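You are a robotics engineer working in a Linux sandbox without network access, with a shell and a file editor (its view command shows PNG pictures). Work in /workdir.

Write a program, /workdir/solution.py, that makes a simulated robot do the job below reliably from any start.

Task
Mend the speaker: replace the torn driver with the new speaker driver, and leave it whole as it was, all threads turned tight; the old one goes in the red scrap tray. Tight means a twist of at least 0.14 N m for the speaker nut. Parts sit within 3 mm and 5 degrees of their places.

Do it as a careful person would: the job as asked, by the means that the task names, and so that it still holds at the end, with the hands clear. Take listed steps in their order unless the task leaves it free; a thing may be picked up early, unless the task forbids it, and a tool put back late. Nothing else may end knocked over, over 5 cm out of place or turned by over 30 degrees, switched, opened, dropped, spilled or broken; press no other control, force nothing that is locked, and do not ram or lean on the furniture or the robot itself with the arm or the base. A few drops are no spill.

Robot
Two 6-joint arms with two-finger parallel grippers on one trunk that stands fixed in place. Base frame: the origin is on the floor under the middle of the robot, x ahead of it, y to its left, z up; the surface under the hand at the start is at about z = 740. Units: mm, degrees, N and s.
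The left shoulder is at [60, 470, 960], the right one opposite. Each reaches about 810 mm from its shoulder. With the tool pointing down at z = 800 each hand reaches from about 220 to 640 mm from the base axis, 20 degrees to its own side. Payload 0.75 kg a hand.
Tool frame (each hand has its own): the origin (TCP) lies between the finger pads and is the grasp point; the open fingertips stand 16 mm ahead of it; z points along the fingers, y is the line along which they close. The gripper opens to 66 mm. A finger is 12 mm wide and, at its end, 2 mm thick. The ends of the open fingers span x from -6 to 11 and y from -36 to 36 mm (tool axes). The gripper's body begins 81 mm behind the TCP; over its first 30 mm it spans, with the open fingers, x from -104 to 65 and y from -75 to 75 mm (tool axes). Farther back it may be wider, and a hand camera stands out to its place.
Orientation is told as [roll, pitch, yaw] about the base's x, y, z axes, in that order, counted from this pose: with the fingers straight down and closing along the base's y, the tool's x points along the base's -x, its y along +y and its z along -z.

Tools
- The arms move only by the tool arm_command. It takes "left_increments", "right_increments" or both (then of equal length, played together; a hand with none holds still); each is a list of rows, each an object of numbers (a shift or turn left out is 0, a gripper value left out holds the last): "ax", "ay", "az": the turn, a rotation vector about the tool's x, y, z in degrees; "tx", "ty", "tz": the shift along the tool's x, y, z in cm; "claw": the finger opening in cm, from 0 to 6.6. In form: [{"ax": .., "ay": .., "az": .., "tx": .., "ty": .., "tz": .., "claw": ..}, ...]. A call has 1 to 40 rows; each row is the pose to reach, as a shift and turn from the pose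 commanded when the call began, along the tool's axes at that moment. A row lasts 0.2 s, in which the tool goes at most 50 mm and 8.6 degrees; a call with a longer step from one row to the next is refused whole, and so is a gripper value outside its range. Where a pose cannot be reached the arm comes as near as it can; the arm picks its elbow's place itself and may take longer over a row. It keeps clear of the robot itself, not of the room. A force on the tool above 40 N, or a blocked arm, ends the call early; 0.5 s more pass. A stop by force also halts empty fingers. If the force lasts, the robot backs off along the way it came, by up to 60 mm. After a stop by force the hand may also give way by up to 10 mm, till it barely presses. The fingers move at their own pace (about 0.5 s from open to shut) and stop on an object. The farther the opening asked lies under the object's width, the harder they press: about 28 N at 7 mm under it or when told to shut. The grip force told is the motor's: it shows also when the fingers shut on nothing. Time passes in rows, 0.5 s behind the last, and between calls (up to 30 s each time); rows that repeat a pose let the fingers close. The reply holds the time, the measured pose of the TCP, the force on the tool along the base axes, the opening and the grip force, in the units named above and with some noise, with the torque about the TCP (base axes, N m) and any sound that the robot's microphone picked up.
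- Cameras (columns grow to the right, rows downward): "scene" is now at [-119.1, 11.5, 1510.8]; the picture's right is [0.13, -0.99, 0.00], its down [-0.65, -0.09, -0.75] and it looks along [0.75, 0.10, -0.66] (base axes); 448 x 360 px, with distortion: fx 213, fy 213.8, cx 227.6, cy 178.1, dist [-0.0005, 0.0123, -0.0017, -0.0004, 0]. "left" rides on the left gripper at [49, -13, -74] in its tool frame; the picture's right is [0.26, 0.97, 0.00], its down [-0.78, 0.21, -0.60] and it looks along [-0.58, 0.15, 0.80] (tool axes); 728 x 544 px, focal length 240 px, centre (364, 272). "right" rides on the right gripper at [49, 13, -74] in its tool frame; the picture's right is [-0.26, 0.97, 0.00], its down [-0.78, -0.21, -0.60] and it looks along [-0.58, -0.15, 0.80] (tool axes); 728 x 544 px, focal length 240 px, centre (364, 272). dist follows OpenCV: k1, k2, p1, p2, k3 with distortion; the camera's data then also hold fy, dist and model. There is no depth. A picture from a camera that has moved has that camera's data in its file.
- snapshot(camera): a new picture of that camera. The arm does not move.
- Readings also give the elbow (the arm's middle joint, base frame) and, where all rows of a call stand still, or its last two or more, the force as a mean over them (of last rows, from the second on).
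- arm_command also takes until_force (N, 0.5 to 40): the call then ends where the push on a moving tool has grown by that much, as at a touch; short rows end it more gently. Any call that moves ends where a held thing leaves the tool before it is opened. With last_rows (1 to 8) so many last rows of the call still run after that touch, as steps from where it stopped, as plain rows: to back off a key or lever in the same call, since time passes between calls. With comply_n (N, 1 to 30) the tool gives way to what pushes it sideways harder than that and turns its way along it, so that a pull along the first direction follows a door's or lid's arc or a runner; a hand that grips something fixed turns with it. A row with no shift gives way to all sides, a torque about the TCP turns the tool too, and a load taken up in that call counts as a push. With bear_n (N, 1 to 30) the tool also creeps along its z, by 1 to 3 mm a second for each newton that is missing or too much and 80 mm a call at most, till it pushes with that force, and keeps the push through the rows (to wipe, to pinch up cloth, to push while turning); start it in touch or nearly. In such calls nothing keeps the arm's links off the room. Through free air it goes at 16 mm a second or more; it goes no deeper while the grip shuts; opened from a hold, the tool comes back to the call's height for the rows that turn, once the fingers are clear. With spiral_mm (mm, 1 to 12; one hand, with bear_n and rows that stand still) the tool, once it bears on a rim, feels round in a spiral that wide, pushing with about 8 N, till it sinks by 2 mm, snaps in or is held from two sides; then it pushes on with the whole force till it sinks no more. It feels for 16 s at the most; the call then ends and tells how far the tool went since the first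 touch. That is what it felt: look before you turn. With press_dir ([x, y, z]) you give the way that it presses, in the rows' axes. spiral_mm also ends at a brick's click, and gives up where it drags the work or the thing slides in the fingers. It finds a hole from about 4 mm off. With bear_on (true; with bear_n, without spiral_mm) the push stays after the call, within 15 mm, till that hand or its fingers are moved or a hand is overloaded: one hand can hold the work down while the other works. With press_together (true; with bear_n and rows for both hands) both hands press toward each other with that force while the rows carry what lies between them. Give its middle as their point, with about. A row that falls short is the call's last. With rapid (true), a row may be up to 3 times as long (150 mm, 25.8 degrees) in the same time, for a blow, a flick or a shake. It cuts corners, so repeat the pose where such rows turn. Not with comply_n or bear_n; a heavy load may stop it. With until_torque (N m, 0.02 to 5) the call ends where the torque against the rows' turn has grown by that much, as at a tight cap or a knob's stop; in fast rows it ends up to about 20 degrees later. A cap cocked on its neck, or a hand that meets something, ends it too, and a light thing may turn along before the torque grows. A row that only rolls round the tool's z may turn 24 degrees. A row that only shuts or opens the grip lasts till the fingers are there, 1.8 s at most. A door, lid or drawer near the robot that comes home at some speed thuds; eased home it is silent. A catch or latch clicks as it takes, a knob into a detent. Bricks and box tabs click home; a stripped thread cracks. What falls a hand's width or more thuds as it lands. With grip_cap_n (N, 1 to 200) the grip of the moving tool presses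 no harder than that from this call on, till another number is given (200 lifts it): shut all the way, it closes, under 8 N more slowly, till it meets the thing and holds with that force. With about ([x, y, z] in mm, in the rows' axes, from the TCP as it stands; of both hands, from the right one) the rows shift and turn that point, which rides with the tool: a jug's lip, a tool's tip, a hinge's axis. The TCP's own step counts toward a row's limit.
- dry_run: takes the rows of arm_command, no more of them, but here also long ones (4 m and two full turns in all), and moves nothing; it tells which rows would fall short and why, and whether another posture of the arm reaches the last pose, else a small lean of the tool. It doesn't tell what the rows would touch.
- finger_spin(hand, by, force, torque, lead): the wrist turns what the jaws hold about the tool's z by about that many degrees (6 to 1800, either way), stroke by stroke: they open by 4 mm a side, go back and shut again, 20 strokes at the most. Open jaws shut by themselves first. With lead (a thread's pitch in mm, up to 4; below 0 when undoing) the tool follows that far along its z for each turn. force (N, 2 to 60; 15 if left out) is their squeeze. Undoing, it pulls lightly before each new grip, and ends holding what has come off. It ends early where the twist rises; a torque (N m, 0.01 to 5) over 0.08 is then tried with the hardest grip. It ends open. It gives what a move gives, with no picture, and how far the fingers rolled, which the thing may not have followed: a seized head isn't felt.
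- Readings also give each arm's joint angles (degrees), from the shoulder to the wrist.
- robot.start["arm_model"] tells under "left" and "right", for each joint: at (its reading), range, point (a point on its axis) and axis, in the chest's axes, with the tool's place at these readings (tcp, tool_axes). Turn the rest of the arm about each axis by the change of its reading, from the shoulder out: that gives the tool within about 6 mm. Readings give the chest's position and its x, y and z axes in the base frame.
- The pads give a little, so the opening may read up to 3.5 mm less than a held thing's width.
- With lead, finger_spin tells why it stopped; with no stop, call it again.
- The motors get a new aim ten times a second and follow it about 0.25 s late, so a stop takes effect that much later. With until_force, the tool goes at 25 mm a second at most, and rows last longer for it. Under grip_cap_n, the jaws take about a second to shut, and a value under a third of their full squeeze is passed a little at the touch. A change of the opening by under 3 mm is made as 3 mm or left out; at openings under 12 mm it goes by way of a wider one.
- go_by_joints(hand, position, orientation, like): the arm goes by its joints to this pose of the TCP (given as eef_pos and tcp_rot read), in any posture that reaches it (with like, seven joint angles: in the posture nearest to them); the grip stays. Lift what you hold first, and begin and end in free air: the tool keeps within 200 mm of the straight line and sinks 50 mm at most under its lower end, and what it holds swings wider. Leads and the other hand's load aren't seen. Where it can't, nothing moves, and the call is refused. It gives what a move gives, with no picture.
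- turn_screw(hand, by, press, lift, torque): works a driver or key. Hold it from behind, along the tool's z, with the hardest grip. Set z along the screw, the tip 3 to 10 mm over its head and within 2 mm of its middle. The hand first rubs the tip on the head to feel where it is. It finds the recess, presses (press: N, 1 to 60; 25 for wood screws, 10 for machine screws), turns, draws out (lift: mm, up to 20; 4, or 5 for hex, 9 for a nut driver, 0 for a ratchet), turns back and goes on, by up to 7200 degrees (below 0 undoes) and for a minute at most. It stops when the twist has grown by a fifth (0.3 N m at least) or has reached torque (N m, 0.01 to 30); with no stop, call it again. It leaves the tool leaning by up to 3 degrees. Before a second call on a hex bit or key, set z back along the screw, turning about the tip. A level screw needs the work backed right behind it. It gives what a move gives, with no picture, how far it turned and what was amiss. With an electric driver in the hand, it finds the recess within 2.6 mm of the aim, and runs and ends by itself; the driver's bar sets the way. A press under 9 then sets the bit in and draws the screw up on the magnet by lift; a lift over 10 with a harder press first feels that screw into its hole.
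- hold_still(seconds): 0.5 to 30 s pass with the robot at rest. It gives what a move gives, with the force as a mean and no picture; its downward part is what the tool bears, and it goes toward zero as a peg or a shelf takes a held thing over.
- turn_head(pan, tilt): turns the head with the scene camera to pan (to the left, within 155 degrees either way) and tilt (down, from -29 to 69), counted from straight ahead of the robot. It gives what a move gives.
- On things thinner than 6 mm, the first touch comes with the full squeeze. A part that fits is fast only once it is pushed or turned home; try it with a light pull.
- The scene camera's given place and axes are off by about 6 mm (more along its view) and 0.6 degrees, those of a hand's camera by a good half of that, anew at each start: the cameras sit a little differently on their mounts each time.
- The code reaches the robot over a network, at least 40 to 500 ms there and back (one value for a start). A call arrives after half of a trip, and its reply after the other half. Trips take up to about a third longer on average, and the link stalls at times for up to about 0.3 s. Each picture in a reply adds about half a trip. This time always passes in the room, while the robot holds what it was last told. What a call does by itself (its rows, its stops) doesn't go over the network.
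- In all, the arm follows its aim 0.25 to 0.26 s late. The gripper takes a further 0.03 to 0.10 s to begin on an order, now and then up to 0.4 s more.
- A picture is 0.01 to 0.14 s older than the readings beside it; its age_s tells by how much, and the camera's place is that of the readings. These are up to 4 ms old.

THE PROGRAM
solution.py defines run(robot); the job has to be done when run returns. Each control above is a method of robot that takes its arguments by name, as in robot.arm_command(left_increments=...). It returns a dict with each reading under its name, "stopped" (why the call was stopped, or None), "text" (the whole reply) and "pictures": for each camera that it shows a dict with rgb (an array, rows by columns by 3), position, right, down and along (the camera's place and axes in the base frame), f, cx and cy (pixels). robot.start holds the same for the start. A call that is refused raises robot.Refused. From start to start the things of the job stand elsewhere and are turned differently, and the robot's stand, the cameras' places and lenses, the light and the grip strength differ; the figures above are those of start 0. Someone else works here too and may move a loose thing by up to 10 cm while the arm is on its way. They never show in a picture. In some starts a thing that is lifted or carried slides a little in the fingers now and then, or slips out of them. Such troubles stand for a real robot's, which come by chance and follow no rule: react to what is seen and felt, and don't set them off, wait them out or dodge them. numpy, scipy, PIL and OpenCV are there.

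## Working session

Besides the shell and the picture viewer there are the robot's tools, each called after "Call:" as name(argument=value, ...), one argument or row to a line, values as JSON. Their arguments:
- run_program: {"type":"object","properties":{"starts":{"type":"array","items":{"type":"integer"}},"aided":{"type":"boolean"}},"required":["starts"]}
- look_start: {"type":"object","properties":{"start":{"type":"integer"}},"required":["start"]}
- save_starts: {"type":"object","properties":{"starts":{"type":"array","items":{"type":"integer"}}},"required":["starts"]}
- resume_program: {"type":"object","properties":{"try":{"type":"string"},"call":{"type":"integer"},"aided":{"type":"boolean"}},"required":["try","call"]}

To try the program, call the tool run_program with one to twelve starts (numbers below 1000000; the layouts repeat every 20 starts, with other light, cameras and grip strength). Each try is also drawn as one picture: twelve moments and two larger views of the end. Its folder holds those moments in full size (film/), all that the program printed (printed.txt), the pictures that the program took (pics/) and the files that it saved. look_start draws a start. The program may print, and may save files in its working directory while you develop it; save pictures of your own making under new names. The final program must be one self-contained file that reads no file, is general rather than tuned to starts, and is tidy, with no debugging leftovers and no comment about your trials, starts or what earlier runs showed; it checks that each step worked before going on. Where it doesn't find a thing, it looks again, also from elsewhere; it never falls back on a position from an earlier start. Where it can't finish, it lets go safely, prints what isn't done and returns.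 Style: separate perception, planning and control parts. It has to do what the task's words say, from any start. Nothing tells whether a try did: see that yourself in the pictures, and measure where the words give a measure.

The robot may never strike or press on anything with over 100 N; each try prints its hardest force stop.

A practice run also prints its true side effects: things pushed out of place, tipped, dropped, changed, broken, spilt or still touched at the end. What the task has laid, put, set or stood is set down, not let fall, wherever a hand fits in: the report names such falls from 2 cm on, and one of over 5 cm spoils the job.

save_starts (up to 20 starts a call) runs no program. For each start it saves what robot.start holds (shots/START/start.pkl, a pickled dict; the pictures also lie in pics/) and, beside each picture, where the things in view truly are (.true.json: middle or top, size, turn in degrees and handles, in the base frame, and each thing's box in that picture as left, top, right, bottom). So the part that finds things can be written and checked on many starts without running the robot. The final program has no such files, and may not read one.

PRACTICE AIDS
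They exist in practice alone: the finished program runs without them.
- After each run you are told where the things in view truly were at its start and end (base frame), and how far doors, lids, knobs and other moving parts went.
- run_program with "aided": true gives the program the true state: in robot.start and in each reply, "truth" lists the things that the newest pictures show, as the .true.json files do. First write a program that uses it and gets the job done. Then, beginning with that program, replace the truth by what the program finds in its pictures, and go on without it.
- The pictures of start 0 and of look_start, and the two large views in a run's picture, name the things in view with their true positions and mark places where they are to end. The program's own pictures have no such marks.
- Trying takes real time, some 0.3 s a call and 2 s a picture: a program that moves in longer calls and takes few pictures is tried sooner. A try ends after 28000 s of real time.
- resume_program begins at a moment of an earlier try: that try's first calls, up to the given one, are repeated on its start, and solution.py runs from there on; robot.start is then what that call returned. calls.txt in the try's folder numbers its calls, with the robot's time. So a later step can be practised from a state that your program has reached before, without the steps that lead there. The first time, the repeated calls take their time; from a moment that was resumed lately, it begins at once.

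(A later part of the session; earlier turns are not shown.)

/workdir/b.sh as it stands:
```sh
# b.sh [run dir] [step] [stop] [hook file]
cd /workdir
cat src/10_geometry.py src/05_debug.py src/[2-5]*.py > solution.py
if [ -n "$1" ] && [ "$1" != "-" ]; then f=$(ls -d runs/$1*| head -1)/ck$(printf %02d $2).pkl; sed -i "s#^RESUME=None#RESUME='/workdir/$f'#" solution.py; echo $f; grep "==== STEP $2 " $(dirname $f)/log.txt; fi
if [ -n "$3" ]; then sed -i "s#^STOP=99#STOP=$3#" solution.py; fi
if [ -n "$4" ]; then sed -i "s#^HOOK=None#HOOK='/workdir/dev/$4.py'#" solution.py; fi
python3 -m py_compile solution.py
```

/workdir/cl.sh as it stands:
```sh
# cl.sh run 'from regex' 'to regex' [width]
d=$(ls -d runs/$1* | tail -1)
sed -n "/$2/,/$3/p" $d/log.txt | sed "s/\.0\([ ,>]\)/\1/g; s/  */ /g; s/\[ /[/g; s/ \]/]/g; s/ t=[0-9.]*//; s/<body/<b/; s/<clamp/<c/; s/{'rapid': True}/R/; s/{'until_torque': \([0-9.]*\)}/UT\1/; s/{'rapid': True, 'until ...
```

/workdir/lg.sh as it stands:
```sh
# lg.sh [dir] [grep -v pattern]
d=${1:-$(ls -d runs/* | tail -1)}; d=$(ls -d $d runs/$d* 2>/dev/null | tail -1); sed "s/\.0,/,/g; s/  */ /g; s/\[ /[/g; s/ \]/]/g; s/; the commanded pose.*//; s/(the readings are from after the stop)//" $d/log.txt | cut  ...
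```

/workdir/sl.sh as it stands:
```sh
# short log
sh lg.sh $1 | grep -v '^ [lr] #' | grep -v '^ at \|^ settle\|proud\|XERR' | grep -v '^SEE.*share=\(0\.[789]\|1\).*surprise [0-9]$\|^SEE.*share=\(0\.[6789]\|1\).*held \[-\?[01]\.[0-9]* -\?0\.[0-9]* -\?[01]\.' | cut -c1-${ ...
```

```bash
cd /workdir; sh cl.sh 035_start93 '^' 'STAGE' 300 | sed 's/<b 34[0-9] 8[0-9] 789 y-8[0-9] t0>//; s/<driver 342 116 798 y-82 t0>//; s/ T=\[[^]]*\]//' | cut -c1-260
```

```text
 l #298 n=33 p=[354. 55.2 919.1] q6=151 lag=[-0.2 -0.4 -0.5 -0.3 0.6 0.8] F=[4.4 -6.4 -0.6] w=65.8 g=0  <driver 304 -68 767 y-129 t69>
SEE 47 l speaker n=131 share=0.89 shape 0 step [-0.4 2.1 0.1 0.2 -0.1 0.1] surprise 1
SEE 48 l new driver n=48 share=0.60 part [2. 2.5 -23.6 2.1 4.3 -0.]
 l #300 n=3 p=[347.2 106. 950.8] q6=148 lag=[-0.1 -0.7 0.3 -0.5 0.1 0.2] F=[4.8 -5.4 -0.4] w=65.8 g=0.1   <driver 304 -68 767 y-129 t69>
SEE 49 l speaker n=129 share=0.96 shape 0 step [-0.6 1.1 -0.4 0.2 -0.1 -0.2] surprise 3
SEE 50 l new driver n=48 share=0.65 part [0.2 0.7 -21.6 -1.2 0.8 0.]
 l #302 n=28 p=[336.8 470.6 999.] q6=-2 lag=[0.7 -0.3 -0.9 -1.4 0.2 1.] F=[0.7 -0.8 -1.9] w=65.8 g=0.2   <driver 304 -68 767 y-129 t69>
 r #303 n=19 p=[291.8 -61.6 912.] q6=-2 lag=[0.2 -0.4 -0.5 0.6 -0.1 -0.6] F=[-2.9 -5.8 -0.6] w=65.8 g=0   <driver 304 -68 767 y-129 t69>
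 SCAN [(1, [313, -76, 743.0], 131, 0.81), (1, [314, -74, 741.0], 133, 0.81)]
SEE 51 r new driver n=31 share=0.97 shape 1 step [20.9 -18.1 -7. -0.2 0.2 130.8] surprise inf
 LIES 1
==== STEP 9 fitting the new driver call 304 real 1137 cpu 17
 r #305 n=24 p=[297.1 -59.3 856.4] q6=78 lag=[-0.4 0. 0.6 1.3 -0.2 -1.] F=[-0.1 0.1 2.2] w=65.8 g=0.1   <driver 304 -68 767 y-129 t69>
 SCAN [(1, [311, -79, 741.0], 135, 0.73)]
SEE 52 r new driver n=28 share=0.82 shape 1 step [-1.1 -3.3 -9.5 -0.6 -0. 1.1] surprise 8
 LIES 1
 r #307 n=3 p=[314.4 -82.7 806.5] q6=68 lag=[-0. -0. 0.3 -0. -0.4 -0.2] F=[0.1 0.7 2.] w=56 g=0.1   <driver 304 -68 767 y-129 t69>
 SCAN [(1, [311, -77, 750.0], 133, 0.7)]
SEE 53 r new driver n=60 share=0.78 shape 1 step [0.4 -0.9 -0.3 -0.8 -0.8 0.8] surprise 8
 LIES 1
 r #309 n=20 p=[312.2 -81.9 805.9] q6=68 lag=[0.1 -0.8 -0.1 -0.4 0.1 0.2] F=[-0.1 -1.4 1.] w=56 g=0.1   <driver 304 -68 767 y-129 t69>
 r #310 n=20 p=[314.1 -80.7 811.5] q6=68 lag=[0.1 -0.2 0.2 0.1 -0.1 -0.1] F=[0.3 0.3 -0.6] w=56 g=0   <driver 304 -68 767 y-129 t69>
 r #311 n=5 p=[313.9 -79.7 788.7] q6=66 lag=[0.3 0.6 0.4 0.2 -0.2 -0.4] F=[0.9 0.3 2.] w=56 g=0   <driver 304 -68 767 y-129 t69>
 ASTRIDE [0.3 0.6 -0.6 -0. -0. 0.] [0.1 -0.6 -0.6]
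 r #312 n=22 p=[313. -81. 775.] q6=65 lag=[-0. -0. -0. 0.2 -0.1 -0.2] F=[-0.2 -0.4 -0.4] w=56 g=0   <driver 304 -68 767 y-129 t69>
 r #313 n=2 p=[313. -81. 775.1] q6=65 lag=[-0. 0. -0. 0.1 -0. -0.1] F=[1.4 0.3 0.] w=38.1 g=30.9   <driver 303 -69 767 y-130 t69>
SEE 54 r new driver n=42 share=0.67 held [0.5 -0.3 -0. 0.4 -0.3 -1.3]
 r #315 n=23 p=[313.1 -81.4 787.9] q6=66 lag=[0. -0.2 -0.1 -0. 0.2 -0.] F=[0.5 0.9 -1.7] w=38.1 g=31.1   <driver 302 -70 780 y-130 t69>
 r #316 n=35 p=[310. -80.1 794.9] q6=-119 lag=[-0. -0.5 0.2 -0.4 0.4 -0.] F=[3.4 3. -2.8] w=38.1 g=30.9   <driver 307 -78 778 y25 t4>
SEE 55 r new driver n=36 share=0.75 held [1. 0.5 -6.9 -2. -1.7 3.3]
 r #318 n=8 p=[313. -73.9 780.1] q6=-128 lag=[0.6 1.7 -0.2 -0.2 -0.7 -0.] F=[-5.1 -9.2 16.2] w=37.8 g=30.5   <driver 310 -73 764 y27 t4>
 r #319 n=3 p=[313.5 -72.8 780.] q6=-128 lag=[0.5 1.9 0.1 -0.6 -0.6 0.4] F=[-3.3 -5.9 14.8] w=37.8 g=30.1   <driver 310 -72 764 y27 t4>
 r #320 n=2 p=[311.8 -74.8 774.3] q6=-127 lag=[-0.1 -0.6 0. 0.8 0.3 -0.8] F=[-0.3 0.4 -3.1] w=55.6 g=0.1   <driver 310 -73 763 y27 t0>
 r #321 n=6 p=[312.2 -100.8 811.8] q6=-121 lag=[-0.2 -0.7 0.5 -0.6 0. 0.7] F=[2.5 2.7 -3.5] w=55.6 g=0   <driver 310 -73 763 y27 t0>
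 r #322 n=23 p=[308.5 -81.7 920.2] q6=-1 lag=[0.2 0.8 -0.8 0. 0.3 0.] F=[-2.4 -6.2 -0.7] w=65.8 g=0   <driver 310 -73 763 y27 t0>
SEE 56 r new driver n=67 share=0.93 shape 0 step [0.4 5.3 0.8 -0.1 0. 0.] surprise 0
 LIES 0
 r #324 n=18 p=[336.4 -468.4 998.9] q6=-3 lag=[0.6 0. -1.2 -1.5 0.6 1.] F=[-0.3 0.4 -2.1] w=65.8 g=0.1   <driver 310 -73 763 y27 t0>
 l #325 n=26 p=[312.8 -67. 840.3] q6=41 lag=[0.5 0.6 -1.6 0.4 0.4 0.3] F=[-1.1 3.4 1.] w=65.8 g=0   <driver 310 -73 763 y27 t0>
SEE 57 l new driver n=68 share=0.96 shape 0 step [0. -0.9 0.4 -0.3 -0. 0.] surprise 0
 LIES 0
 l #327 n=2 p=[314.8 -73.1 800.1] q6=42 lag=[0.5 0.8 -0.2 0.7 0.3 0.3] F=[-0.1 -0.6 1.8] w=55.6 g=0.1   <driver 310 -73 763 y27 t0>
 SCAN [(0, [310, -74, 750.0], -90, 0.77)]
SEE 58 l new driver n=68 share=0.82 shape 0 step [-0.5 -0. -0.5 -0.2 0.1 0.] surprise 2
 LIES 0
 l #329 n=19 p=[314.9 -71.2 795.7] q6=42 lag=[0.3 -0.3 -0.5 0.4 0.4 0.] F=[0.2 -0.7 -0.3] w=55.6 g=0.1   <driver 310 -73 763 y27 t0>
 l #330 n=20 p=[312.5 -73.1 800.4] q6=42 lag=[0.1 0. -0.1 0. -0.1 0.1] F=[0.1 2.1 -1.2] w=55.6 g=0.1   <driver 310 -73 763 y27 t0>
 l #331 n=19 p=[309.6 -74.3 797.2] q6=42 lag=[-0.1 -0.1 -0.6 0. 0.6 -0.] F=[3.7 -7.8 -1.5] w=55.6 g=0.1   <driver 310 -73 763 y27 t0>
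 l #332 n=19 p=[313.2 -75.4 801.] q6=42 lag=[0.1 -0.1 0.1 0.2 0.3 -0.2] F=[1.6 -3.7 -0.7] w=55.6 g=0   <driver 310 -73 763 y27 t0>
 l #333 n=23 p=[310.3 -73.8 786.4] q6=42 lag=[-0.1 0.3 -0.3 -0. -0.2 -0.1] F=[-2.5 4.3 -0.4] w=55.6 g=0.1   <driver 310 -73 763 y27 t0>
 l #334 n=2 p=[310. -74. 786.6] q6=42 lag=[-0. 0. 0.1 -0.2 -0.2 -0.] F=[-2.8 5.1 0.] w=38.8 g=31   <driver 309 -73 763 y27 t0>
SEE 59 l new driver n=63 share=0.86 held [-0.2 0. -0.1 0.1 -0.3 -0.]
 l #336 n=23 p=[308.8 -74.3 799.6] q6=42 lag=[-0.1 -0.1 -0.1 -0.1 0.1 0.3] F=[-1.1 -0.2 -1.5] w=38.8 g=31.3   <driver 308 -73 776 y27 t0>
 l #337 n=21 p=[290.1 -61.9 803.6] q6=-31 lag=[-0.3 0.8 0.4 -0.2 -0.1 0.4] F=[-1.3 0.6 1.3] w=38.8 g=30.8   <driver 290 -61 780 y-33 t0>
SEE 60 l new driver n=63 share=0.92 held [0.5 -0. -1.1 -0.1 -0.1 0.1]
 l #339 n=7 p=[291.5 -62.4 786.8] q6=-31 lag=[0.3 1.2 0.1 0.1 0.2 0.4] F=[-1.4 3.7 4.8] w=38.8 g=31.4   <driver 291 -61 763 y-33 t1>
 l #340 n=3 p=[291.6 -62.5 786.8] q6=-31 lag=[0.3 1.4 0.6 -0.1 -0.1 0.5] F=[0.2 3.6 8.] w=38.8 g=31   <driver 291 -61 763 y-33 t1>
 l #341 n=2 p=[290.5 -61.1 782.1] q6=-31 lag=[-0. -0.4 -0. -0. -0.1 -0.2] F=[-0.6 0.7 -1.8] w=56 g=0.1   <driver 291 -61 763 y-33 t0>
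 l #342 n=3 p=[291. -61.3 804.1] q6=-31 lag=[0. -0.6 -0.4 -0.3 0.5 0.7] F=[2. -2.8 -3.8] w=56 g=0.1   <driver 291 -61 763 y-33 t0>
 l #343 n=18 p=[295.7 -62.3 851.3] q6=65 lag=[0.3 0.8 -0.2 0.1 0.3 0.4] F=[-4.1 11. 0.2] w=66.1 g=0.1   <driver 291 -61 763 y-33 t0>
SEE 61 l new driver n=68 share=0.93 shape 0 step [-0.2 -0.4 1.4 -0.4 -0.2 -0.] surprise 1
 l #345 n=3 p=[294.8 -65.1 800.] q6=65 lag=[0.3 -0.3 2.1 0. -0.9 0.3] F=[1.6 -0.5 1.7] w=56 g=0.1   <driver 291 -61 763 y-33 t0>
SEE 62 l new driver n=70 share=0.93 shape 0 step [-0.1 -0.1 -1. 0.2 0. 0.] surprise 1
 l #347 n=19 p=[292.3 -57.1 789.4] q6=65 lag=[0. -0.6 -1.2 0.1 0.4 0.3] F=[-0.4 0.1 -1.7] w=56 g=0   <driver 291 -61 763 y-33 t0>
 l #348 n=21 p=[293.9 -61.5 800.3] q6=65 lag=[0. -0. -0.1 0. -0.1 -0.1] F=[-1.5 4.2 -0.2] w=56 g=0   <driver 291 -61 763 y-33 t0>
 l #349 n=23 p=[294.8 -62.6 787.2] q6=65 lag=[0.1 0.3 0. -0.1 -0.1 -0.] F=[0.1 -1.3 0.] w=56 g=0   <driver 291 -61 763 y-33 t0>
 l #350 n=19 p=[294.4 -63.7 785.] q6=65 lag=[-0. 0.1 -0.2 0. 0.5 0.] F=[3.5 -6.8 -1.3] w=56 g=0   <driver 291 -61 763 y-33 t0>
 l #351 n=2 p=[293.4 -61.9 785.1] q6=65 lag=[-0. 0.1 -0. -0.1 -0.4 0.] F=[-2.8 5.7 0.5] w=38.8 g=30.7   <driver 291 -61 763 y-33 t1>
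SEE 63 l new driver n=64 share=0.81 held [-0.2 0.3 -0.5 -0.3 -0.9 -0.]
 l #353 n=23 p=[293.3 -61.5 801.1] q6=65 lag=[-0. 0.1 -0.1 0.1 -0.3 -0.2] F=[-4.4 8.3 -1.1] w=38.8 g=30.3   <driver 290 -60 779 y-33 t1>
 l #354 n=25 p=[350. 62.5 870.5] q6=150 lag=[-0.3 0.9 -0.5 -0.3 0.4 -0.2] F=[-1.8 1.4 1.4] w=38.8 g=31   <driver 348 61 850 y64 t2>
 l #355 n=19 p=[349.3 62.3 872.2] q6=150 lag=[-0. 0.3 -0.5 -0.5 0.1 0.1] F=[-0.8 -0.2 -1.9] w=38.8 g=30.5   <driver 347 60 852 y64 t2>
SEE 64 l new driver n=64 share=0.86 held [0.5 -0. -0.8 -0.2 0. -0.]
SEE 65 l speaker n=93 share=0.91 shape 0 step [0.1 -2.2 2.5 -0.4 0. -0.] surprise 2
 l #357 n=1 p=[349.9 62.4 870.6] q6=150 lag=[0.4 0.3 -0.6 -0.6 0.1 0.6] F=[0.1 0.9 -1.6] w=38.8 g=30.8   <driver 349 59 852 y64 t2>
 l #358 n=19 p=[350.9 62.4 874.1] q6=151 lag=[0. 0.5 -0.4 -0.2 0.2 0.1] F=[0.1 0.2 -0.3] w=38.8 g=31.1   <driver 350 59 855 y64 t2>
SEE 66 l new driver n=64 share=0.88 held [0.2 -0. -0.2 -0.1 0.3 -0.]
SEE 67 l speaker n=89 share=0.98 shape 0 step [0.3 -0.4 0.6 -0. -0. 0.] surprise 1
 l #360 n=24 p=[351.2 62.1 842.] q6=151 lag=[0.1 0.2 -0.2 -0.2 0.2 0.1] F=[2.3 -1.9 -0.9] w=38.8 g=30.7   <driver 350 59 824 y64 t2>
 l #361 n=21 p=[349.7 64.8 827.7] q6=151 lag=[0.1 -0.1 0.1 -0.2 0.2 0.1] F=[1.4 0.1 -2.2] w=38.8 g=31.3   <driver 349 62 809 y64 t1>
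STAGE 16 [0. 0.] [-1.5 2.5 9. 0.6 0.6 0.1] [1.4 0.1 -2.2] true [-0.2 0.8 11.] yaw 64 tilt 1 body [346, 89, 789.0] -82 0
 l #362 n=19 p=[349.2 64.7 818.9] q6=151 lag=[-0. 0.1 -0. -0. 0.2 0.1] F=[1.1 -0.1 -1.9] w=38.8 g=31.3   <driver 348 62 800 y64 t1>
STAGE 6 [0. 0.] [-2. 2.4 0.3 0.6 0.4 -0.2] [1.1 -0.1 -1.9] true [-0.2 0.3 2.] yaw 64 tilt 1 body [345, 89, 789.0] -83 0
 l #363 n=10 p=[349.8 64. 816.8] q6=151 lag=[0. 0.6 0. -0.1 -0. 0.2] F=[-0.7 0.5 2.1] w=38.8 g=30.8   <driver 349 61 798 y64 t0>
 l #364 n=2 p=[350.2 62.6 817.3] q6=151 lag=[-0. -0.1 0.3 -0.1 -0. -0.1] F=[0.2 -0.5 -0.1] w=56 g=0.1   <driver 349 61 798 y64 t0>
 l #365 n=3 p=[349.7 65.1 836.7] q6=151 lag=[0.1 -0.7 -0.7 -0. 0.3 -0.1] F=[-0.6 0.1 -3.] w=56 g=0.1   <driver 349 61 798 y64 t0>
 l #366 n=1 p=[348.3 64.5 848.6] q6=151 lag=[0.2 -0.4 -1.1 -0. 0.3 -0.] F=[-0.4 -0.6 -2.3] w=66.1 g=0.1   <driver 349 61 798 y64 t0>
SEE 68 l speaker n=182 share=0.98 shape 0 step [-0.4 -0.4 0.5 -0.1 -0. -0.2] surprise 0
SEE 69 l new driver n=48 share=1.00 part [-0.6 0.4 -0.6 0.5 1.9 -0.]
```

```bash
cd /workdir && sh b.sh - && cp -r src src_bak8
```

```text
(no output)
```

Call:
run_program(
  starts=[105,107,108,110,111,113,114,115,116,117,118,119],
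  aided=true,
)

```text
start 105: the program ran to its end; ended at 1714 s after 628 calls; force stops 0; side effects: none; picture: runs/036_start105/film.png
truly, at the start (base frame, mm): speaker body middle [462.0, 209.0, 789.0], turned -113.0 degrees; speaker driver middle [336.0, 98.0, 763.0], turned 37.0 degrees; speaker grille middle [462.0, 209.0, 817.0], turned -113.0 degrees; red scrap tray top [452.0, -304.0, 744.0], turned -117.0 degrees; speaker leaflet middle [652.0, 128.0, 883.0], turned -89.0 degrees; work board middle [479.0, 125.0, 745.0], turned -89.0 degrees; scrap tray middle [452.0, -304.0, 750.0], turned -117.0 degrees
truly, at the end (base frame, mm): speaker body middle [461.0, 204.0, 789.0], turned -113.0 degrees; speaker grille middle [461.0, 204.0, 817.0], turned -113.0 degrees; torn driver middle [454.0, -305.0, 757.0], turned -147.0 degrees; red scrap tray top [453.0, -303.0, 744.0], turned -117.0 degrees; scrap tray middle [453.0, -303.0, 750.0], turned -117.0 degrees; work board middle [479.0, 125.0, 745.0], turned -89.0 degrees
A nut is turned tight with 0.18 N m.
A nut is turned tight with 0.18 N m.
The speaker is mended and the torn driver lies in the scrap tray.

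start 107: the program ran to its end; ended at 1779 s after 552 calls; force stops 0; side effects: none; picture: runs/036_start107/film.png
truly, at the start (base frame, mm): speaker body middle [521.0, -102.0, 789.0], turned -87.0 degrees; speaker driver middle [445.0, 188.0, 763.0], turned 90.0 degrees; speaker grille middle [521.0, -102.0, 817.0], turned -87.0 degrees; red scrap tray top [450.0, -361.0, 744.0], turned -98.0 degrees; scrap tray middle [450.0, -361.0, 750.0], turned -98.0 degrees; work board middle [527.0, 99.0, 745.0], turned -89.0 degrees
truly, at the end (base frame, mm): speaker body middle [520.0, -99.0, 789.0], turned -87.0 degrees; speaker grille middle [520.0, -99.0, 817.0], turned -87.0 degrees; torn driver middle [452.0, -363.0, 757.0], turned -158.0 degrees; red scrap tray top [454.0, -360.0, 744.0], turned -98.0 degrees; scrap tray middle [454.0, -360.0, 750.0], turned -98.0 degrees
A nut is turned tight with 0.19 N m.
A nut is turned tight with 0.18 N m.
The speaker is mended and the torn driver lies in the scrap tray.

start 108: the program ran to its end; ended at 1727 s after 612 calls; force stops 0; side effects: none; picture: runs/036_start108/film.png
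truly, at the start (base frame, mm): speaker body middle [456.0, 229.0, 789.0], turned -72.0 degrees; speaker driver middle [430.0, 22.0, 763.0], turned -41.0 degrees; speaker grille middle [456.0, 229.0, 817.0], turned -72.0 degrees; red scrap tray top [427.0, -215.0, 744.0], turned -76.0 degrees; work board middle [454.0, 206.0, 745.0], turned -88.0 degrees; scrap tray middle [427.0, -215.0, 750.0], turned -76.0 degrees; speaker leaflet middle [627.0, 211.0, 883.0], turned -88.0 degrees
truly, at the end (base frame, mm): speaker body middle [464.0, 228.0, 789.0], turned -72.0 degrees; speaker grille middle [464.0, 228.0, 817.0], turned -72.0 degrees; torn driver middle [430.0, -214.0, 757.0], turned -137.0 degrees; red scrap tray top [431.0, -212.0, 744.0], turned -76.0 degrees; scrap tray middle [431.0, -212.0, 750.0], turned -76.0 degrees; work board middle [454.0, 206.0, 745.0], turned -88.0 degrees; speaker leaflet middle [627.0, 211.0, 883.0], turned -88.0 degrees
A nut is turned tight with 0.15 N m.
A nut is turned tight with 0.19 N m.
The speaker is mended and the torn driver lies in the scrap tray.

start 110: the program ran to its end; ended at 1706 s after 548 calls; force stops 0; side effects: none; picture: runs/036_start110/film.png
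truly, at the start (base frame, mm): speaker body middle [410.0, 86.0, 789.0], turned -110.0 degrees; speaker driver middle [394.0, -73.0, 763.0], turned 132.0 degrees; speaker grille middle [410.0, 86.0, 817.0], turned -110.0 degrees; red scrap tray top [475.0, -382.0, 744.0], turned -80.0 degrees; work board middle [447.0, 18.0, 745.0], turned -90.0 degrees; speaker leaflet middle [621.0, 19.0, 883.0], turned -90.0 degrees; scrap tray middle [475.0, -382.0, 750.0], turned -80.0 degrees
truly, at the end (base frame, mm): speaker body middle [408.0, 75.0, 789.0], turned -111.0 degrees; speaker grille middle [408.0, 75.0, 817.0], turned -111.0 degrees; torn driver middle [476.0, -383.0, 757.0], turned -145.0 degrees; red scrap tray top [477.0, -382.0, 744.0], turned -80.0 degrees; scrap tray middle [477.0, -382.0, 750.0], turned -80.0 degrees
A nut is turned tight with 0.19 N m.
A nut is turned tight with 0.18 N m.
The speaker is mended and the torn driver lies in the scrap tray.

start 111: the program ran to its end; ended at 1552 s after 547 calls; force stops 0; side effects: none; picture: runs/036_start111/film.png
truly, at the start (base frame, mm): speaker body middle [429.0, 184.0, 789.0], turned -58.0 degrees; speaker driver middle [598.0, 269.0, 763.0], turned 142.0 degrees; speaker grille middle [429.0, 184.0, 817.0], turned -58.0 degrees; red scrap tray top [544.0, -235.0, 744.0], turned -60.0 degrees; scrap tray middle [544.0, -235.0, 750.0], turned -60.0 degrees; work board middle [585.0, 189.0, 745.0], turned -94.0 degrees
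truly, at the end (base frame, mm): speaker body middle [290.0, 101.0, 787.0], turned -79.0 degrees; speaker driver middle [284.0, 127.0, 794.0], turned -76.0 degrees; speaker driver middle [294.0, 75.0, 797.0], turned -94.0 degrees; driver clamp middle [286.0, 102.0, 813.0], turned -78.0 degrees; speaker nut middle [271.0, 170.0, 819.0], turned -92.0 degrees; speaker nut middle [298.0, 33.0, 827.0], turned 98.0 degrees; speaker grille middle [476.0, 86.0, 771.0], turned -90.0 degrees; torn driver middle [547.0, -235.0, 757.0], turned -144.0 degrees; red scrap tray top [544.0, -235.0, 744.0], turned -60.0 degrees; scrap tray middle [544.0, -235.0, 750.0], turned -60.0 degrees; work board middle [585.0, 189.0, 745.0], turned -94.0 degrees
Gave up screwing the second nut on and tight, as the nut is out of reach.
Not done: screwing the second nut on and tight; screwing the first nut tight; pressing the grille on; putting the speaker back; making sure that the grille is latched; drawing the hands back.

start 113: the program ran to its end; ended at 1566 s after 569 calls; force stops 2, the hardest at 47 N; side effects: none; picture: runs/036_start113/film.png
truly, at the start (base frame, mm): speaker body middle [448.0, 166.0, 789.0], turned -133.0 degrees; speaker driver middle [498.0, -118.0, 763.0], turned -148.0 degrees; speaker grille middle [448.0, 166.0, 817.0], turned -133.0 degrees; red scrap tray top [436.0, -393.0, 744.0], turned -122.0 degrees; scrap tray middle [436.0, -393.0, 750.0], turned -122.0 degrees; work board middle [521.0, 68.0, 745.0], turned -86.0 degrees; speaker leaflet middle [695.0, 81.0, 883.0], turned -86.0 degrees
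truly, at the end (base frame, mm): speaker body middle [457.0, 173.0, 789.0], turned -133.0 degrees; speaker grille middle [457.0, 173.0, 817.0], turned -133.0 degrees; torn driver middle [439.0, -396.0, 757.0], turned 177.0 degrees; red scrap tray top [440.0, -392.0, 744.0], turned -122.0 degrees; scrap tray middle [440.0, -392.0, 750.0], turned -122.0 degrees
A nut is turned tight with 0.19 N m.
A nut is turned tight with 0.18 N m.
The speaker is mended and the torn driver lies in the scrap tray.

start 114: the program ran to its end; ended at 1391 s after 494 calls; force stops 0; side effects: none; picture: runs/036_start114/film.png
truly, at the start (base frame, mm): speaker body middle [399.0, 286.0, 789.0], turned -73.0 degrees; speaker driver middle [452.0, 108.0, 763.0], turned 46.0 degrees; speaker grille middle [399.0, 286.0, 817.0], turned -73.0 degrees; red scrap tray top [566.0, -235.0, 744.0], turned -117.0 degrees; work board middle [495.0, 175.0, 745.0], turned -90.0 degrees; speaker leaflet middle [669.0, 175.0, 883.0], turned -90.0 degrees; scrap tray middle [566.0, -235.0, 750.0], turned -117.0 degrees
truly, at the end (base frame, mm): speaker body middle [405.0, 280.0, 789.0], turned -75.0 degrees; speaker grille middle [405.0, 280.0, 817.0], turned -75.0 degrees; torn driver middle [568.0, -236.0, 757.0], turned -146.0 degrees; red scrap tray top [568.0, -234.0, 744.0], turned -117.0 degrees; work board middle [495.0, 175.0, 745.0], turned -90.0 degrees; scrap tray middle [568.0, -234.0, 750.0], turned -117.0 degrees
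A nut is turned tight with 0.22 N m.
A nut is turned tight with 0.19 N m.
The speaker is mended and the torn driver lies in the scrap tray.

start 115: the program ran to its end; ended at 327 s after 61 calls; force stops 0; side effects: sk driver1 on the floor; picture: runs/036_start115/film.png
truly, at the start (base frame, mm): speaker body middle [412.0, 229.0, 789.0], turned -65.0 degrees; speaker driver middle [476.0, 20.0, 763.0], turned -113.0 degrees; speaker grille middle [412.0, 229.0, 817.0], turned -65.0 degrees; red scrap tray top [545.0, -238.0, 744.0], turned -90.0 degrees; work board middle [577.0, 169.0, 745.0], turned -86.0 degrees; scrap tray middle [545.0, -238.0, 750.0], turned -90.0 degrees
truly, at the end (base frame, mm): speaker body middle [412.0, 229.0, 789.0], turned -65.0 degrees; speaker driver middle [41.0, 260.0, 17.0], turned 140.0 degrees; speaker grille middle [412.0, 229.0, 817.0], turned -65.0 degrees; red scrap tray top [545.0, -238.0, 744.0], turned -90.0 degrees; scrap tray middle [545.0, -238.0, 750.0], turned -90.0 degrees
Gave up bringing the speaker within reach of both hands, as the new driver is in the way.
Not done: bringing the speaker within reach of both hands; taking the grille off; bringing the new driver within reach; taking the first nut off; taking the second nut off; taking the clamp plate off; finding the torn driver; putting the torn driver in the scrap tray; fitting the new driver; fitting the clamp plate; screwing the first nut on; screwing the second nut on and tight; screwing the first nut tight; pressing the grille on; putting the speaker back; making sure that the grille is latched; drawing the hands back.

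start 116: the program ran to its end; ended at 1522 s after 552 calls; force stops 1, the hardest at 48 N; side effects: none; picture: runs/036_start116/film.png
truly, at the start (base frame, mm): speaker body middle [519.0, 265.0, 789.0], turned -69.0 degrees; speaker driver middle [402.0, 249.0, 763.0], turned -121.0 degrees; speaker grille middle [519.0, 265.0, 817.0], turned -69.0 degrees; red scrap tray top [532.0, -178.0, 744.0], turned -85.0 degrees; work board middle [526.0, 268.0, 745.0], turned -89.0 degrees; scrap tray middle [532.0, -178.0, 750.0], turned -85.0 degrees; speaker leaflet middle [700.0, 272.0, 883.0], turned -89.0 degrees
truly, at the end (base frame, mm): speaker body middle [524.0, 265.0, 789.0], turned -70.0 degrees; speaker grille middle [524.0, 265.0, 817.0], turned -70.0 degrees; torn driver middle [533.0, -176.0, 757.0], turned -145.0 degrees; red scrap tray top [534.0, -177.0, 744.0], turned -85.0 degrees; work board middle [527.0, 268.0, 745.0], turned -89.0 degrees; speaker leaflet middle [700.0, 272.0, 883.0], turned -89.0 degrees; scrap tray middle [534.0, -177.0, 750.0], turned -85.0 degrees
A nut is turned tight with 0.19 N m.
A nut is turned tight with 0.20 N m.
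The speaker is mended and the torn driver lies in the scrap tray.

start 117: the program ran to its end; ended at 1557 s after 592 calls; force stops 0; side effects: none; picture: runs/036_start117/film.png
truly, at the start (base frame, mm): speaker body middle [507.0, 185.0, 789.0], turned -58.0 degrees; speaker driver middle [583.0, 17.0, 763.0], turned -85.0 degrees; speaker grille middle [507.0, 185.0, 817.0], turned -58.0 degrees; red scrap tray top [589.0, -324.0, 744.0], turned -87.0 degrees; work board middle [547.0, 97.0, 745.0], turned -86.0 degrees; speaker leaflet middle [720.0, 108.0, 883.0], turned -86.0 degrees
truly, at the end (base frame, mm): speaker body middle [513.0, 182.0, 789.0], turned -54.0 degrees; speaker grille middle [513.0, 182.0, 817.0], turned -54.0 degrees; torn driver middle [590.0, -322.0, 757.0], turned -177.0 degrees; red scrap tray top [592.0, -323.0, 744.0], turned -87.0 degrees; scrap tray middle [592.0, -323.0, 750.0], turned -87.0 degrees
A nut is turned tight with 0.20 N m.
A nut is turned tight with 0.20 N m.
The speaker is mended and the torn driver lies in the scrap tray.

start 118: the program ran to its end; ended at 2612 s after 622 calls; force stops 0; side effects: none; picture: runs/036_start118/film.png
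truly, at the start (base frame, mm): speaker body middle [402.0, 194.0, 789.0], turned -43.0 degrees; speaker driver middle [459.0, -58.0, 763.0], turned -66.0 degrees; speaker grille middle [402.0, 194.0, 817.0], turned -43.0 degrees; red scrap tray top [427.0, -269.0, 744.0], turned -80.0 degrees; work board middle [478.0, 143.0, 745.0], turned -84.0 degrees; scrap tray middle [427.0, -269.0, 750.0], turned -80.0 degrees; speaker leaflet middle [651.0, 160.0, 883.0], turned -84.0 degrees
truly, at the end (base frame, mm): speaker body middle [272.0, 144.0, 789.0], turned -157.0 degrees; speaker driver middle [296.0, 154.0, 798.0], turned -162.0 degrees; speaker driver middle [247.0, 133.0, 798.0], turned -10.0 degrees; driver clamp middle [271.0, 144.0, 816.0], turned -157.0 degrees; speaker nut middle [336.0, 171.0, 826.0], turned -113.0 degrees; speaker nut middle [207.0, 116.0, 826.0], turned 110.0 degrees; speaker grille middle [446.0, 222.0, 771.0], turned -90.0 degrees; torn driver middle [431.0, -269.0, 757.0], turned -139.0 degrees; red scrap tray top [429.0, -268.0, 744.0], turned -81.0 degrees; scrap tray middle [429.0, -268.0, 750.0], turned -81.0 degrees
Gave up screwing the second nut on and tight, as the nut was not found.
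Not done: screwing the second nut on and tight; screwing the first nut tight; pressing the grille on; putting the speaker back; making sure that the grille is latched; drawing the hands back.

start 119: the program ran to its end; ended at 1720 s after 592 calls; force stops 0; side effects: none; picture: runs/036_start119/film.png
truly, at the start (base frame, mm): speaker body middle [390.0, 91.0, 789.0], turned -59.0 degrees; speaker driver middle [522.0, -113.0, 763.0], turned -22.0 degrees; speaker grille middle [390.0, 91.0, 817.0], turned -59.0 degrees; red scrap tray top [530.0, -321.0, 744.0], turned -54.0 degrees; work board middle [522.0, 88.0, 745.0], turned -92.0 degrees; speaker leaflet middle [695.0, 82.0, 883.0], turned -92.0 degrees
truly, at the end (base frame, mm): speaker body middle [388.0, 80.0, 789.0], turned -60.0 degrees; speaker grille middle [388.0, 80.0, 817.0], turned -60.0 degrees; torn driver middle [531.0, -320.0, 757.0], turned -174.0 degrees; red scrap tray top [533.0, -320.0, 744.0], turned -54.0 degrees; scrap tray middle [533.0, -320.0, 750.0], turned -54.0 degrees
A nut is turned tight with 0.22 N m.
A nut is turned tight with 0.19 N m.
The speaker is mended and the torn driver lies in the scrap tray.
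```

```bash
cd /workdir; sh cl.sh 036_start115 'STEP 1' 'SPOT' 400 | sed 's/ T=\[[^]]*\]//' | cut -c1-300 | head -40
```

```text
==== STEP 1 bringing the speaker within reach of both hands call 7 real 49 cpu 12
 l #8 n=11 p=[483.4 20. 841.4] q6=-15 lag=[-0.3 -0.3 0.6 0.2 -0.6 -0.4] F=[-4.8 4.3 -0.1] w=65.9 g=0.1 <b 412 229 789 y-65 t0> <driver 476 20 763 y-113 t0>
SEE 3 l new driver n=69 share=0.84 shape 0 step [-0.5 5.5 0.8 -0. -0.6 -2.1] surprise 2
 l #10 n=2 p=[482.1 25.9 794.8] q6=-18 lag=[-0.3 -0.3 1.1 0.3 -0.7 -0.6] F=[-1. -0.8 1.4] w=56 g=0.1 <b 412 229 789 y-65 t0> <driver 476 20 763 y-113 t0>
 SCAN [(0, [480, 27, 752.0], 90, 0.73), (0, [480, 27, 752.0], 90, 0.73)]
SEE 4 l new driver n=68 share=0.78 shape 0 step [-0.9 0.5 1.4 0.1 -0.2 -0.2] surprise 1
 l #12 n=20 p=[478.4 27.8 789.] q6=-19 lag=[0. -1.1 -0.1 -0. -0.1 -0.1] F=[-1.8 2.6 0.5] w=56 g=0.1 <b 412 229 789 y-65 t0> <driver 476 20 763 y-113 t0>
 l #13 n=21 p=[481.9 25.7 798.1] q6=-18 lag=[0.1 -0.3 0.1 0.1 0.1 -0.2] F=[2.3 -2.9 -0.9] w=56 g=0.1 <b 412 229 789 y-65 t0> <driver 476 20 763 y-113 t0>
 l #14 n=19 p=[480.6 24.8 799.9] q6=-19 lag=[-0. -0.1 -0. -0.1 0.1 0.1] F=[-1. -0.2 -0.1] w=56 g=0.1 <b 412 229 789 y-65 t0> <driver 476 20 763 y-113 t0>
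 l #15 n=22 p=[480.9 26. 785.5] q6=-19 lag=[0. -0. 0.1 0.1 -0.4 -0.] F=[-4.6 3.9 -0.2] w=56 g=0 <b 412 229 789 y-65 t0> <driver 476 20 763 y-113 t0>
 l #16 n=2 p=[481.6 24.5 785.5] q6=-19 lag=[0. -0.1 0.2 -0.2 0.2 0.1] F=[5. -5.4 -0.1] w=38.7 g=32 <b 412 229 789 y-65 t0> <driver 476 18 763 y-113 t0>
SEE 5 l new driver n=62 share=0.77 held [-1.1 -0.1 -0. -0.1 -0.2 0.1]
 l #18 n=23 p=[483.7 26.8 792.4] q6=-18 lag=[0. 0. 0. 0. 0. 0.] F=[-0.3 0.9 -0.6] w=0 g=25.1 stopped in row 7 (left hand): the held thing left the tool <b 412 229 789 y-65 t0> <driver 477 17 763 y-112 t0>
TROUBLE the new driver slipped out of the fingers 
 l #19 n=2 p=[484. 26.5 792.8] q6=-18 lag=[-0. 0. 0. 0.1 0.1 0.] F=[-1.2 0.5 -0.6] w=28.6 g=0.1 <b 412 229 789 y-65 t0> <driver 479 20 764 y-104 t4>
 l #20 n=3 p=[482.5 29. 815.8] q6=-18 lag=[0. -1.1 -0.7 -0.1 0.3 0.4] F=[1.2 -0.5 -3.5] w=28.6 g=0 <b 412 229 789 y-65 t0> <driver 477 22 787 y-104 t3>
 l #21 n=13 p=[405.3 108.7 924.4] q6=-2 lag=[0.3 -0.3 -0.3 -0.4 0.6 0.5] F=[4.9 -4.3 -1.] w=28.6 g=0 <b 412 229 789 y-65 t0> <driver 405 98 896 y-92 t15>
 SCAN []
SEE 6 l new driver n=56 share=0.29 shape 0 step [98.9 8.1 -30.8 0.3 0.1 1.] surprise 21
 l #23 n=3 p=[402.3 111.6 962.3] q6=-2 lag=[0.2 -0.1 -1.3 0. 0.3 -0.2] F=[0.6 1.2 -2.8] w=28.6 g=0 <b 412 229 789 y-65 t0> <driver 400 102 934 y-92 t11>
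 SCAN []
SEE 7 l new driver n=53 share=0.38 shape 0 step [107.6 12.8 -23.7 -0. -0.1 1.3] surprise 14
 l #25 n=1 p=[404.6 108.1 965.3] q6=-2 lag=[-0.4 1.1 -0.4 0.2 0.3 -0.6] F=[-4.2 3.7 -0.9] w=28.6 g=0 <b 412 229 789 y-65 t0> <driver 403 98 937 y-92 t11>
 SCAN []
SEE 8 l new driver n=52 share=0.44 shape 0 step [110.7 7.2 -16.7 -0.2 -0.2 1.3] surprise 13
 l #27 n=17 p=[338.7 467.7 1000.] q6=-4 lag=[0.7 0. -1. -1.9 0.9 1.] F=[1.4 -0.3 -0.7] w=28.6 g=0.1 <b 412 229 789 y-65 t0> <driver 331 460 975 y-46 t10>
SPOT new driver [(array([206., -403.]), 90, 65, 0.25), (array([344., 277.]), 90, 61, 0.39), (array([210., 254.]), 90, 65, 0.34), (array([210., 437.]), 90, 65, 0.34), (array([208., 411.]), 90, 66, 0.32)]
```

```bash
cd /workdir && sh sl.sh 036_start111 230 | sed -n '/STEP 9/,$p' | cut -c1-230 | head -60
```

```text
==== STEP 9 fitting the new driver call 232 real 1062 cpu 35
STAGE 16.0 [0. 0.] [-2. 2.4 9. 0.9 0.5 -0.1] [1.7 -3.1 -0.8] true [0.3 0.9 11.] yaw -83.0 tilt 0 body [343, 88, 789.0] -75.0 0
STAGE 6 [0. 0.] [-2.6 2.6 -0.2 0.7 0.4 0.1] [0.3 -0.9 -1.4] true [0.1 -0. 1.] yaw -82.0 tilt 0 body [342, 88, 789.0] -75.0 0
SEE 45 l new driver n=48 share=1.00 part [-0.8 0.3 -0. 0.6 2.5 -0.]
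==== STEP 10 fitting the clamp plate call 259 real 1162 cpu 39
SEE 51 l clamp plate n=180 share=0.73 held [0.4 -0.1 3.4 0.1 0.6 0.1]
SEE 52 l speaker n=89 share=0.80 shape 0 step [-2.5 0. 0.5 -0.1 2. -0.2] surprise 20
STAGE 18.0 [0. 0.] [-2. 0.8 11.7 0.6 0.3 0.1] [2.9 -4.7 -2.2] true [1.2 0.7 11.5] yaw -75.0 tilt 1 body [342, 88, 789.0] -75.0 0
STAGE 6 [0. 0.] [-1.6 0.8 0.4 0.6 0.4 0.] [0.8 -3.3 -1.2] true [1.2 0.7 0.5] yaw -75.0 tilt 1 body [342, 88, 789.0] -75.0 0
SEE 54 l clamp plate n=133 share=0.86 part [0. -0.1 -0.1 -0.9 0.1 0.]
==== STEP 11 screwing the first nut on call 284 real 1247 cpu 45
STAGE 4.0 [0. 0.] [-1.7 0.4 0.2 0.3 0.2 -0.3] [-1.1 1.1 0.4] true [-0.1 1.2 5.] yaw -31.0 tilt 0 body [342, 88, 789.0] -75.0 0
PULL 0.9 [0. 0. -4.1]
==== STEP 12 screwing the second nut on and tight call 337 real 1548 cpu 49
STAGE 4.0 [0. 0.] [-1.6 0.2 0.4 0.3 0.1 -0.1] [1.7 -2.1 -2.8] true [-0.5 1.1 5.] yaw 37.0 tilt 0 body [325, 81, 789.0] -68.0 0
PULL 1.1 [0.5 -0.9 -4.3]
WRING 0.086 [0.06 0.07 0.02 0.06 0.04 0.09 0.09 0.1 0.21 0.15 0.01 0.03 0.04 0.03 0.05 0.01 0.08 0.01] 0.155
WRING 0.086 [0.09 0.01 0.1 0.08 0.1 0.06 0.09 0.09 0.13 0.11 0.09 0.13 0.16 0.19 0.1] 0.164
WRING 0.086 [0.15 0.09 0.12 0. 0.02 0.12 0.11 0.11 0.15 0.17 -0.02 0.11 0.05] 0.142
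 SCAN []
SEE 69 l speaker n=78 share=0.65 shape 0 step [-17.3 -10.3 0.2 0.2 0.1 -10.1] surprise 13
SEE 70 l nut n=28 share=0.79 part [1.1 0.7 -2.1 -2.2 -2.5 -0.]
TROUBLE the fingers did not hold the nut 
 SCAN []
SEE 72 l speaker n=74 share=0.69 shape 0 step [0.1 0.2 0.5 0.2 -0.5 0.] surprise 2
WRING 0.086 [0.15 0.12 0.08 0.03 0. -0.07 0. 0.16 0.12 0.05 0.05 -0.04] 0.119
WRING 0.086 [0.07 0.13 0.13 0.11 0.12 0.1 0.09 0.04 -0.01 0.07 0.09 0.09 0.14] 0.125
 SCAN []
SEE 73 l speaker n=75 share=0.69 shape 0 step [-8.9 -9.2 -0.4 0.4 0.1 -4.1] surprise 19
SEE 74 l nut n=23 share=0.78 part [1.8 2.2 -2.9 8.3 -7.5 -0.4]
TROUBLE the nut does not sit in its place 
SEE 77 l nut n=24 share=0.79 held [-4.5 0.8 0.1 0. 0.1 -0.]
TROUBLE the nut slipped out of the fingers 
SEE 78 l speaker n=141 share=0.16 shape 0 step [4.5 7.2 -1. 0.7 0.3 1.9] surprise 7
SEE 79 l nut n=28 share=0.96 part [-129.6 29.6 0.8 -2.4 0.9 0.]
TROUBLE the nut is out of reach 
TROUBLE the nut is out of reach 
TROUBLE the nut is out of reach 
TROUBLE the nut is out of reach 
TROUBLE the nut is out of reach 
Gave up screwing the second nut on and tight, as the nut is out of reach.
Not done: screwing the second nut on and tight; screwing the first nut tight; pressing the grille on; putting the speaker back; making sure that the grille is latched; drawing the hands back.
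```

```bash
cd /workdir && sh sl.sh 036_start118 230 | sed -n '/STEP 10/,$p' | grep -v SCAN | cut -c1-200 | head -50
```

```text
==== STEP 10 fitting the clamp plate call 273 real 1276 cpu 46
SEE 56 l speaker n=83 share=0.81 shape 0 step [-1.7 -0.3 0.9 0. 1.9 -0.3] surprise 21
STAGE 18.0 [0. 0.] [-2. 1.1 11.7 0.7 0.7 -0.1] [1.3 -1.5 -1.8] true [0. 0. 11.5] yaw -87.0 tilt 1 body [350, 96, 789.0] -87.0 0
STAGE 6 [0. 0.] [-2.1 1.5 0.9 0.6 0.5 -0.1] [0.3 -0.7 -2.5] true [0.1 1. 0.5] yaw -87.0 tilt 1 body [351, 96, 789.0] -87.0 0
SEE 58 l clamp plate n=130 share=0.95 part [-0. -0.1 0. -0.9 0.1 -0.]
==== STEP 11 screwing the first nut on call 298 real 1364 cpu 52
STAGE 4.0 [0. 0.] [-2.4 0.9 0.7 0.4 0.3 -0.2] [0.3 -1. -0.2] true [-0. 0.4 5.] yaw 47.0 tilt 0 body [350, 96, 789.0] -88.0 0
PULL 0.7 [-2.1 1.8 -5.4]
==== STEP 12 screwing the second nut on and tight call 353 real 1704 cpu 57
STAGE 4.0 [0. 0.] [0.1 1. 0.8 0.3 0.2 0.3] [-0.9 0.1 -2.5] true [0. -0. 5.] yaw 15.0 tilt 0 body [331, 90, 789.0] -90.0 0
PULL 1.1 [-0.3 -0.2 -2.2]
PULL 3.8 [0. 0.3 -3.6]
WRING 0.095 [0.08 0.13 0.17 0.1 0.08 0.06 0.07 0.09 0.1 0.16 0.13 0.17 0.1] 0.151
SEE 74 l nut n=28 share=0.82 part [3. 1.3 -2.7 11.2 -5.5 0.2]
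TROUBLE the nut does not sit in its place 
SEE 77 l nut n=24 share=0.83 held [-4.1 1. 0.8 -0.2 1. 0.]
SEE 78 l nut n=22 share=0.86 held [7.4 -0.9 -2.8 -0.4 -5.9 -0.1]
SEE 79 l speaker n=54 share=0.81 shape 0 step [-5.1 -1.5 7.9 0.3 0.3 -1.6] surprise 36
SEE 80 l nut n=25 share=0.88 held [-0.9 1.1 2.6 1.6 18.5 -0.3]
SEE 81 l speaker n=54 share=0.81 shape 0 step [-1.6 5.7 4.8 2.5 -0.7 -0.] surprise 56
STAGE 4.0 [0. 0.] [-0.8 0.5 0.3 0.2 0.2 0.1] [-2. 3.7 -2.9] true [-10.8 -0.9 34.] yaw 45.0 tilt 14 body [329, 110, 808.0] -94.0 14
TROUBLE the nut slipped out of the fingers 
SEE 82 l speaker n=141 share=0.09 shape 0 step [10.1 7.2 1.7 0.5 -0.5 -1.] surprise 7
SEE 83 l nut n=26 share=0.42 part [-81.8 103.2 -0. -1.5 0.6 -0.]
SEE 84 l speaker n=135 share=0.09 shape 0 step [-8.7 5.6 9.5 1.3 1. 2.3] surprise 16
SEE 85 l nut n=30 share=0.47 part [-76.7 101.5 9.1 -1.3 0.4 -0.]
SEE 86 l nut n=0 share=0.00 shape 0 step [0. 0. 0. 0. 0. 0.] surprise 0
SEE 87 l nut n=0 share=0.00 shape 0 step [0. 0. 0. 0. 0. 0.] surprise 0
SEE 88 l nut n=0 share=0.00 shape 0 step [0. 0. 0. 0. 0. 0.] surprise 0
SEE 89 l nut n=0 share=0.00 shape 0 step [0. 0. 0. 0. 0. 0.] surprise 0
SEE 90 l nut n=0 share=0.00 shape 0 step [0. 0. 0. 0. 0. 0.] surprise 0
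SEE 91 l nut n=0 share=0.00 shape 0 step [-6.1 9.1 28.7 0.1 0.1 0.] surprise 3
SEE 92 l nut n=0 share=0.00 shape 0 step [0. 0. 0. 0. 0. 0.] surprise 0
SEE 93 l nut n=0 share=0.00 shape 0 step [0. 0. 0. 0. 0. 0.] surprise 0
SEE 94 l nut n=0 share=0.00 shape 0 step [0. 0. 0. 0. 0. 0.] surprise 0
SEE 95 r nut n=0 share=0.00 shape 0 step [0. 0. 0. 0. 0. 0.] surprise 0
SEE 96 r nut n=0 share=0.00 shape 0 step [0. 0. 0. 0. 0. 0.] surprise 0
SEE 97 r nut n=0 share=0.00 shape 0 step [0. 0. 0. 0. 0. 0.] surprise 0
SEE 98 r nut n=0 share=0.00 shape 0 step [0. 0. 0. 0. 0. 0.] surprise 0
SEE 99 r nut n=0 share=0.00 shape 0 step [0. 0. 0. 0. 0. 0.] surprise 0
SEE 100 r nut n=0 share=0.00 shape 0 step [0. 0. 0. 0. 0. 0.] surprise 0
TROUBLE the nut was not found 
SEE 101 l nut n=0 share=0.00 shape 0 step [0. 0. 0. 0. 0. 0.] surprise 0
SEE 102 l nut n=0 share=0.00 shape 0 step [0. 0. 0. 0. 0. 0.] surprise 0
SEE 103 l nut n=0 share=0.00 shape 0 step [-3.9 8.5 13.1 0.3 0. 0.1] surprise 1
SEE 104 l nut n=0 share=0.00 shape 0 step [0. 0. 0. 0. 0. 0.] surprise 0
SEE 105 l nut n=0 share=0.00 shape 0 step [0. 0. 0. 0. 0. 0.] surprise 0
SEE 106 l nut n=0 share=0.00 shape 0 step [0. 0. 0. 0. 0. 0.] surprise 0
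SEE 107 r nut n=0 share=0.00 shape 0 step [0. 0. 0. 0. 0. 0.] surprise 0
SEE 108 r nut n=0 share=0.00 shape 0 step [0. 0. 0. 0. 0. 0.] surprise 0
```

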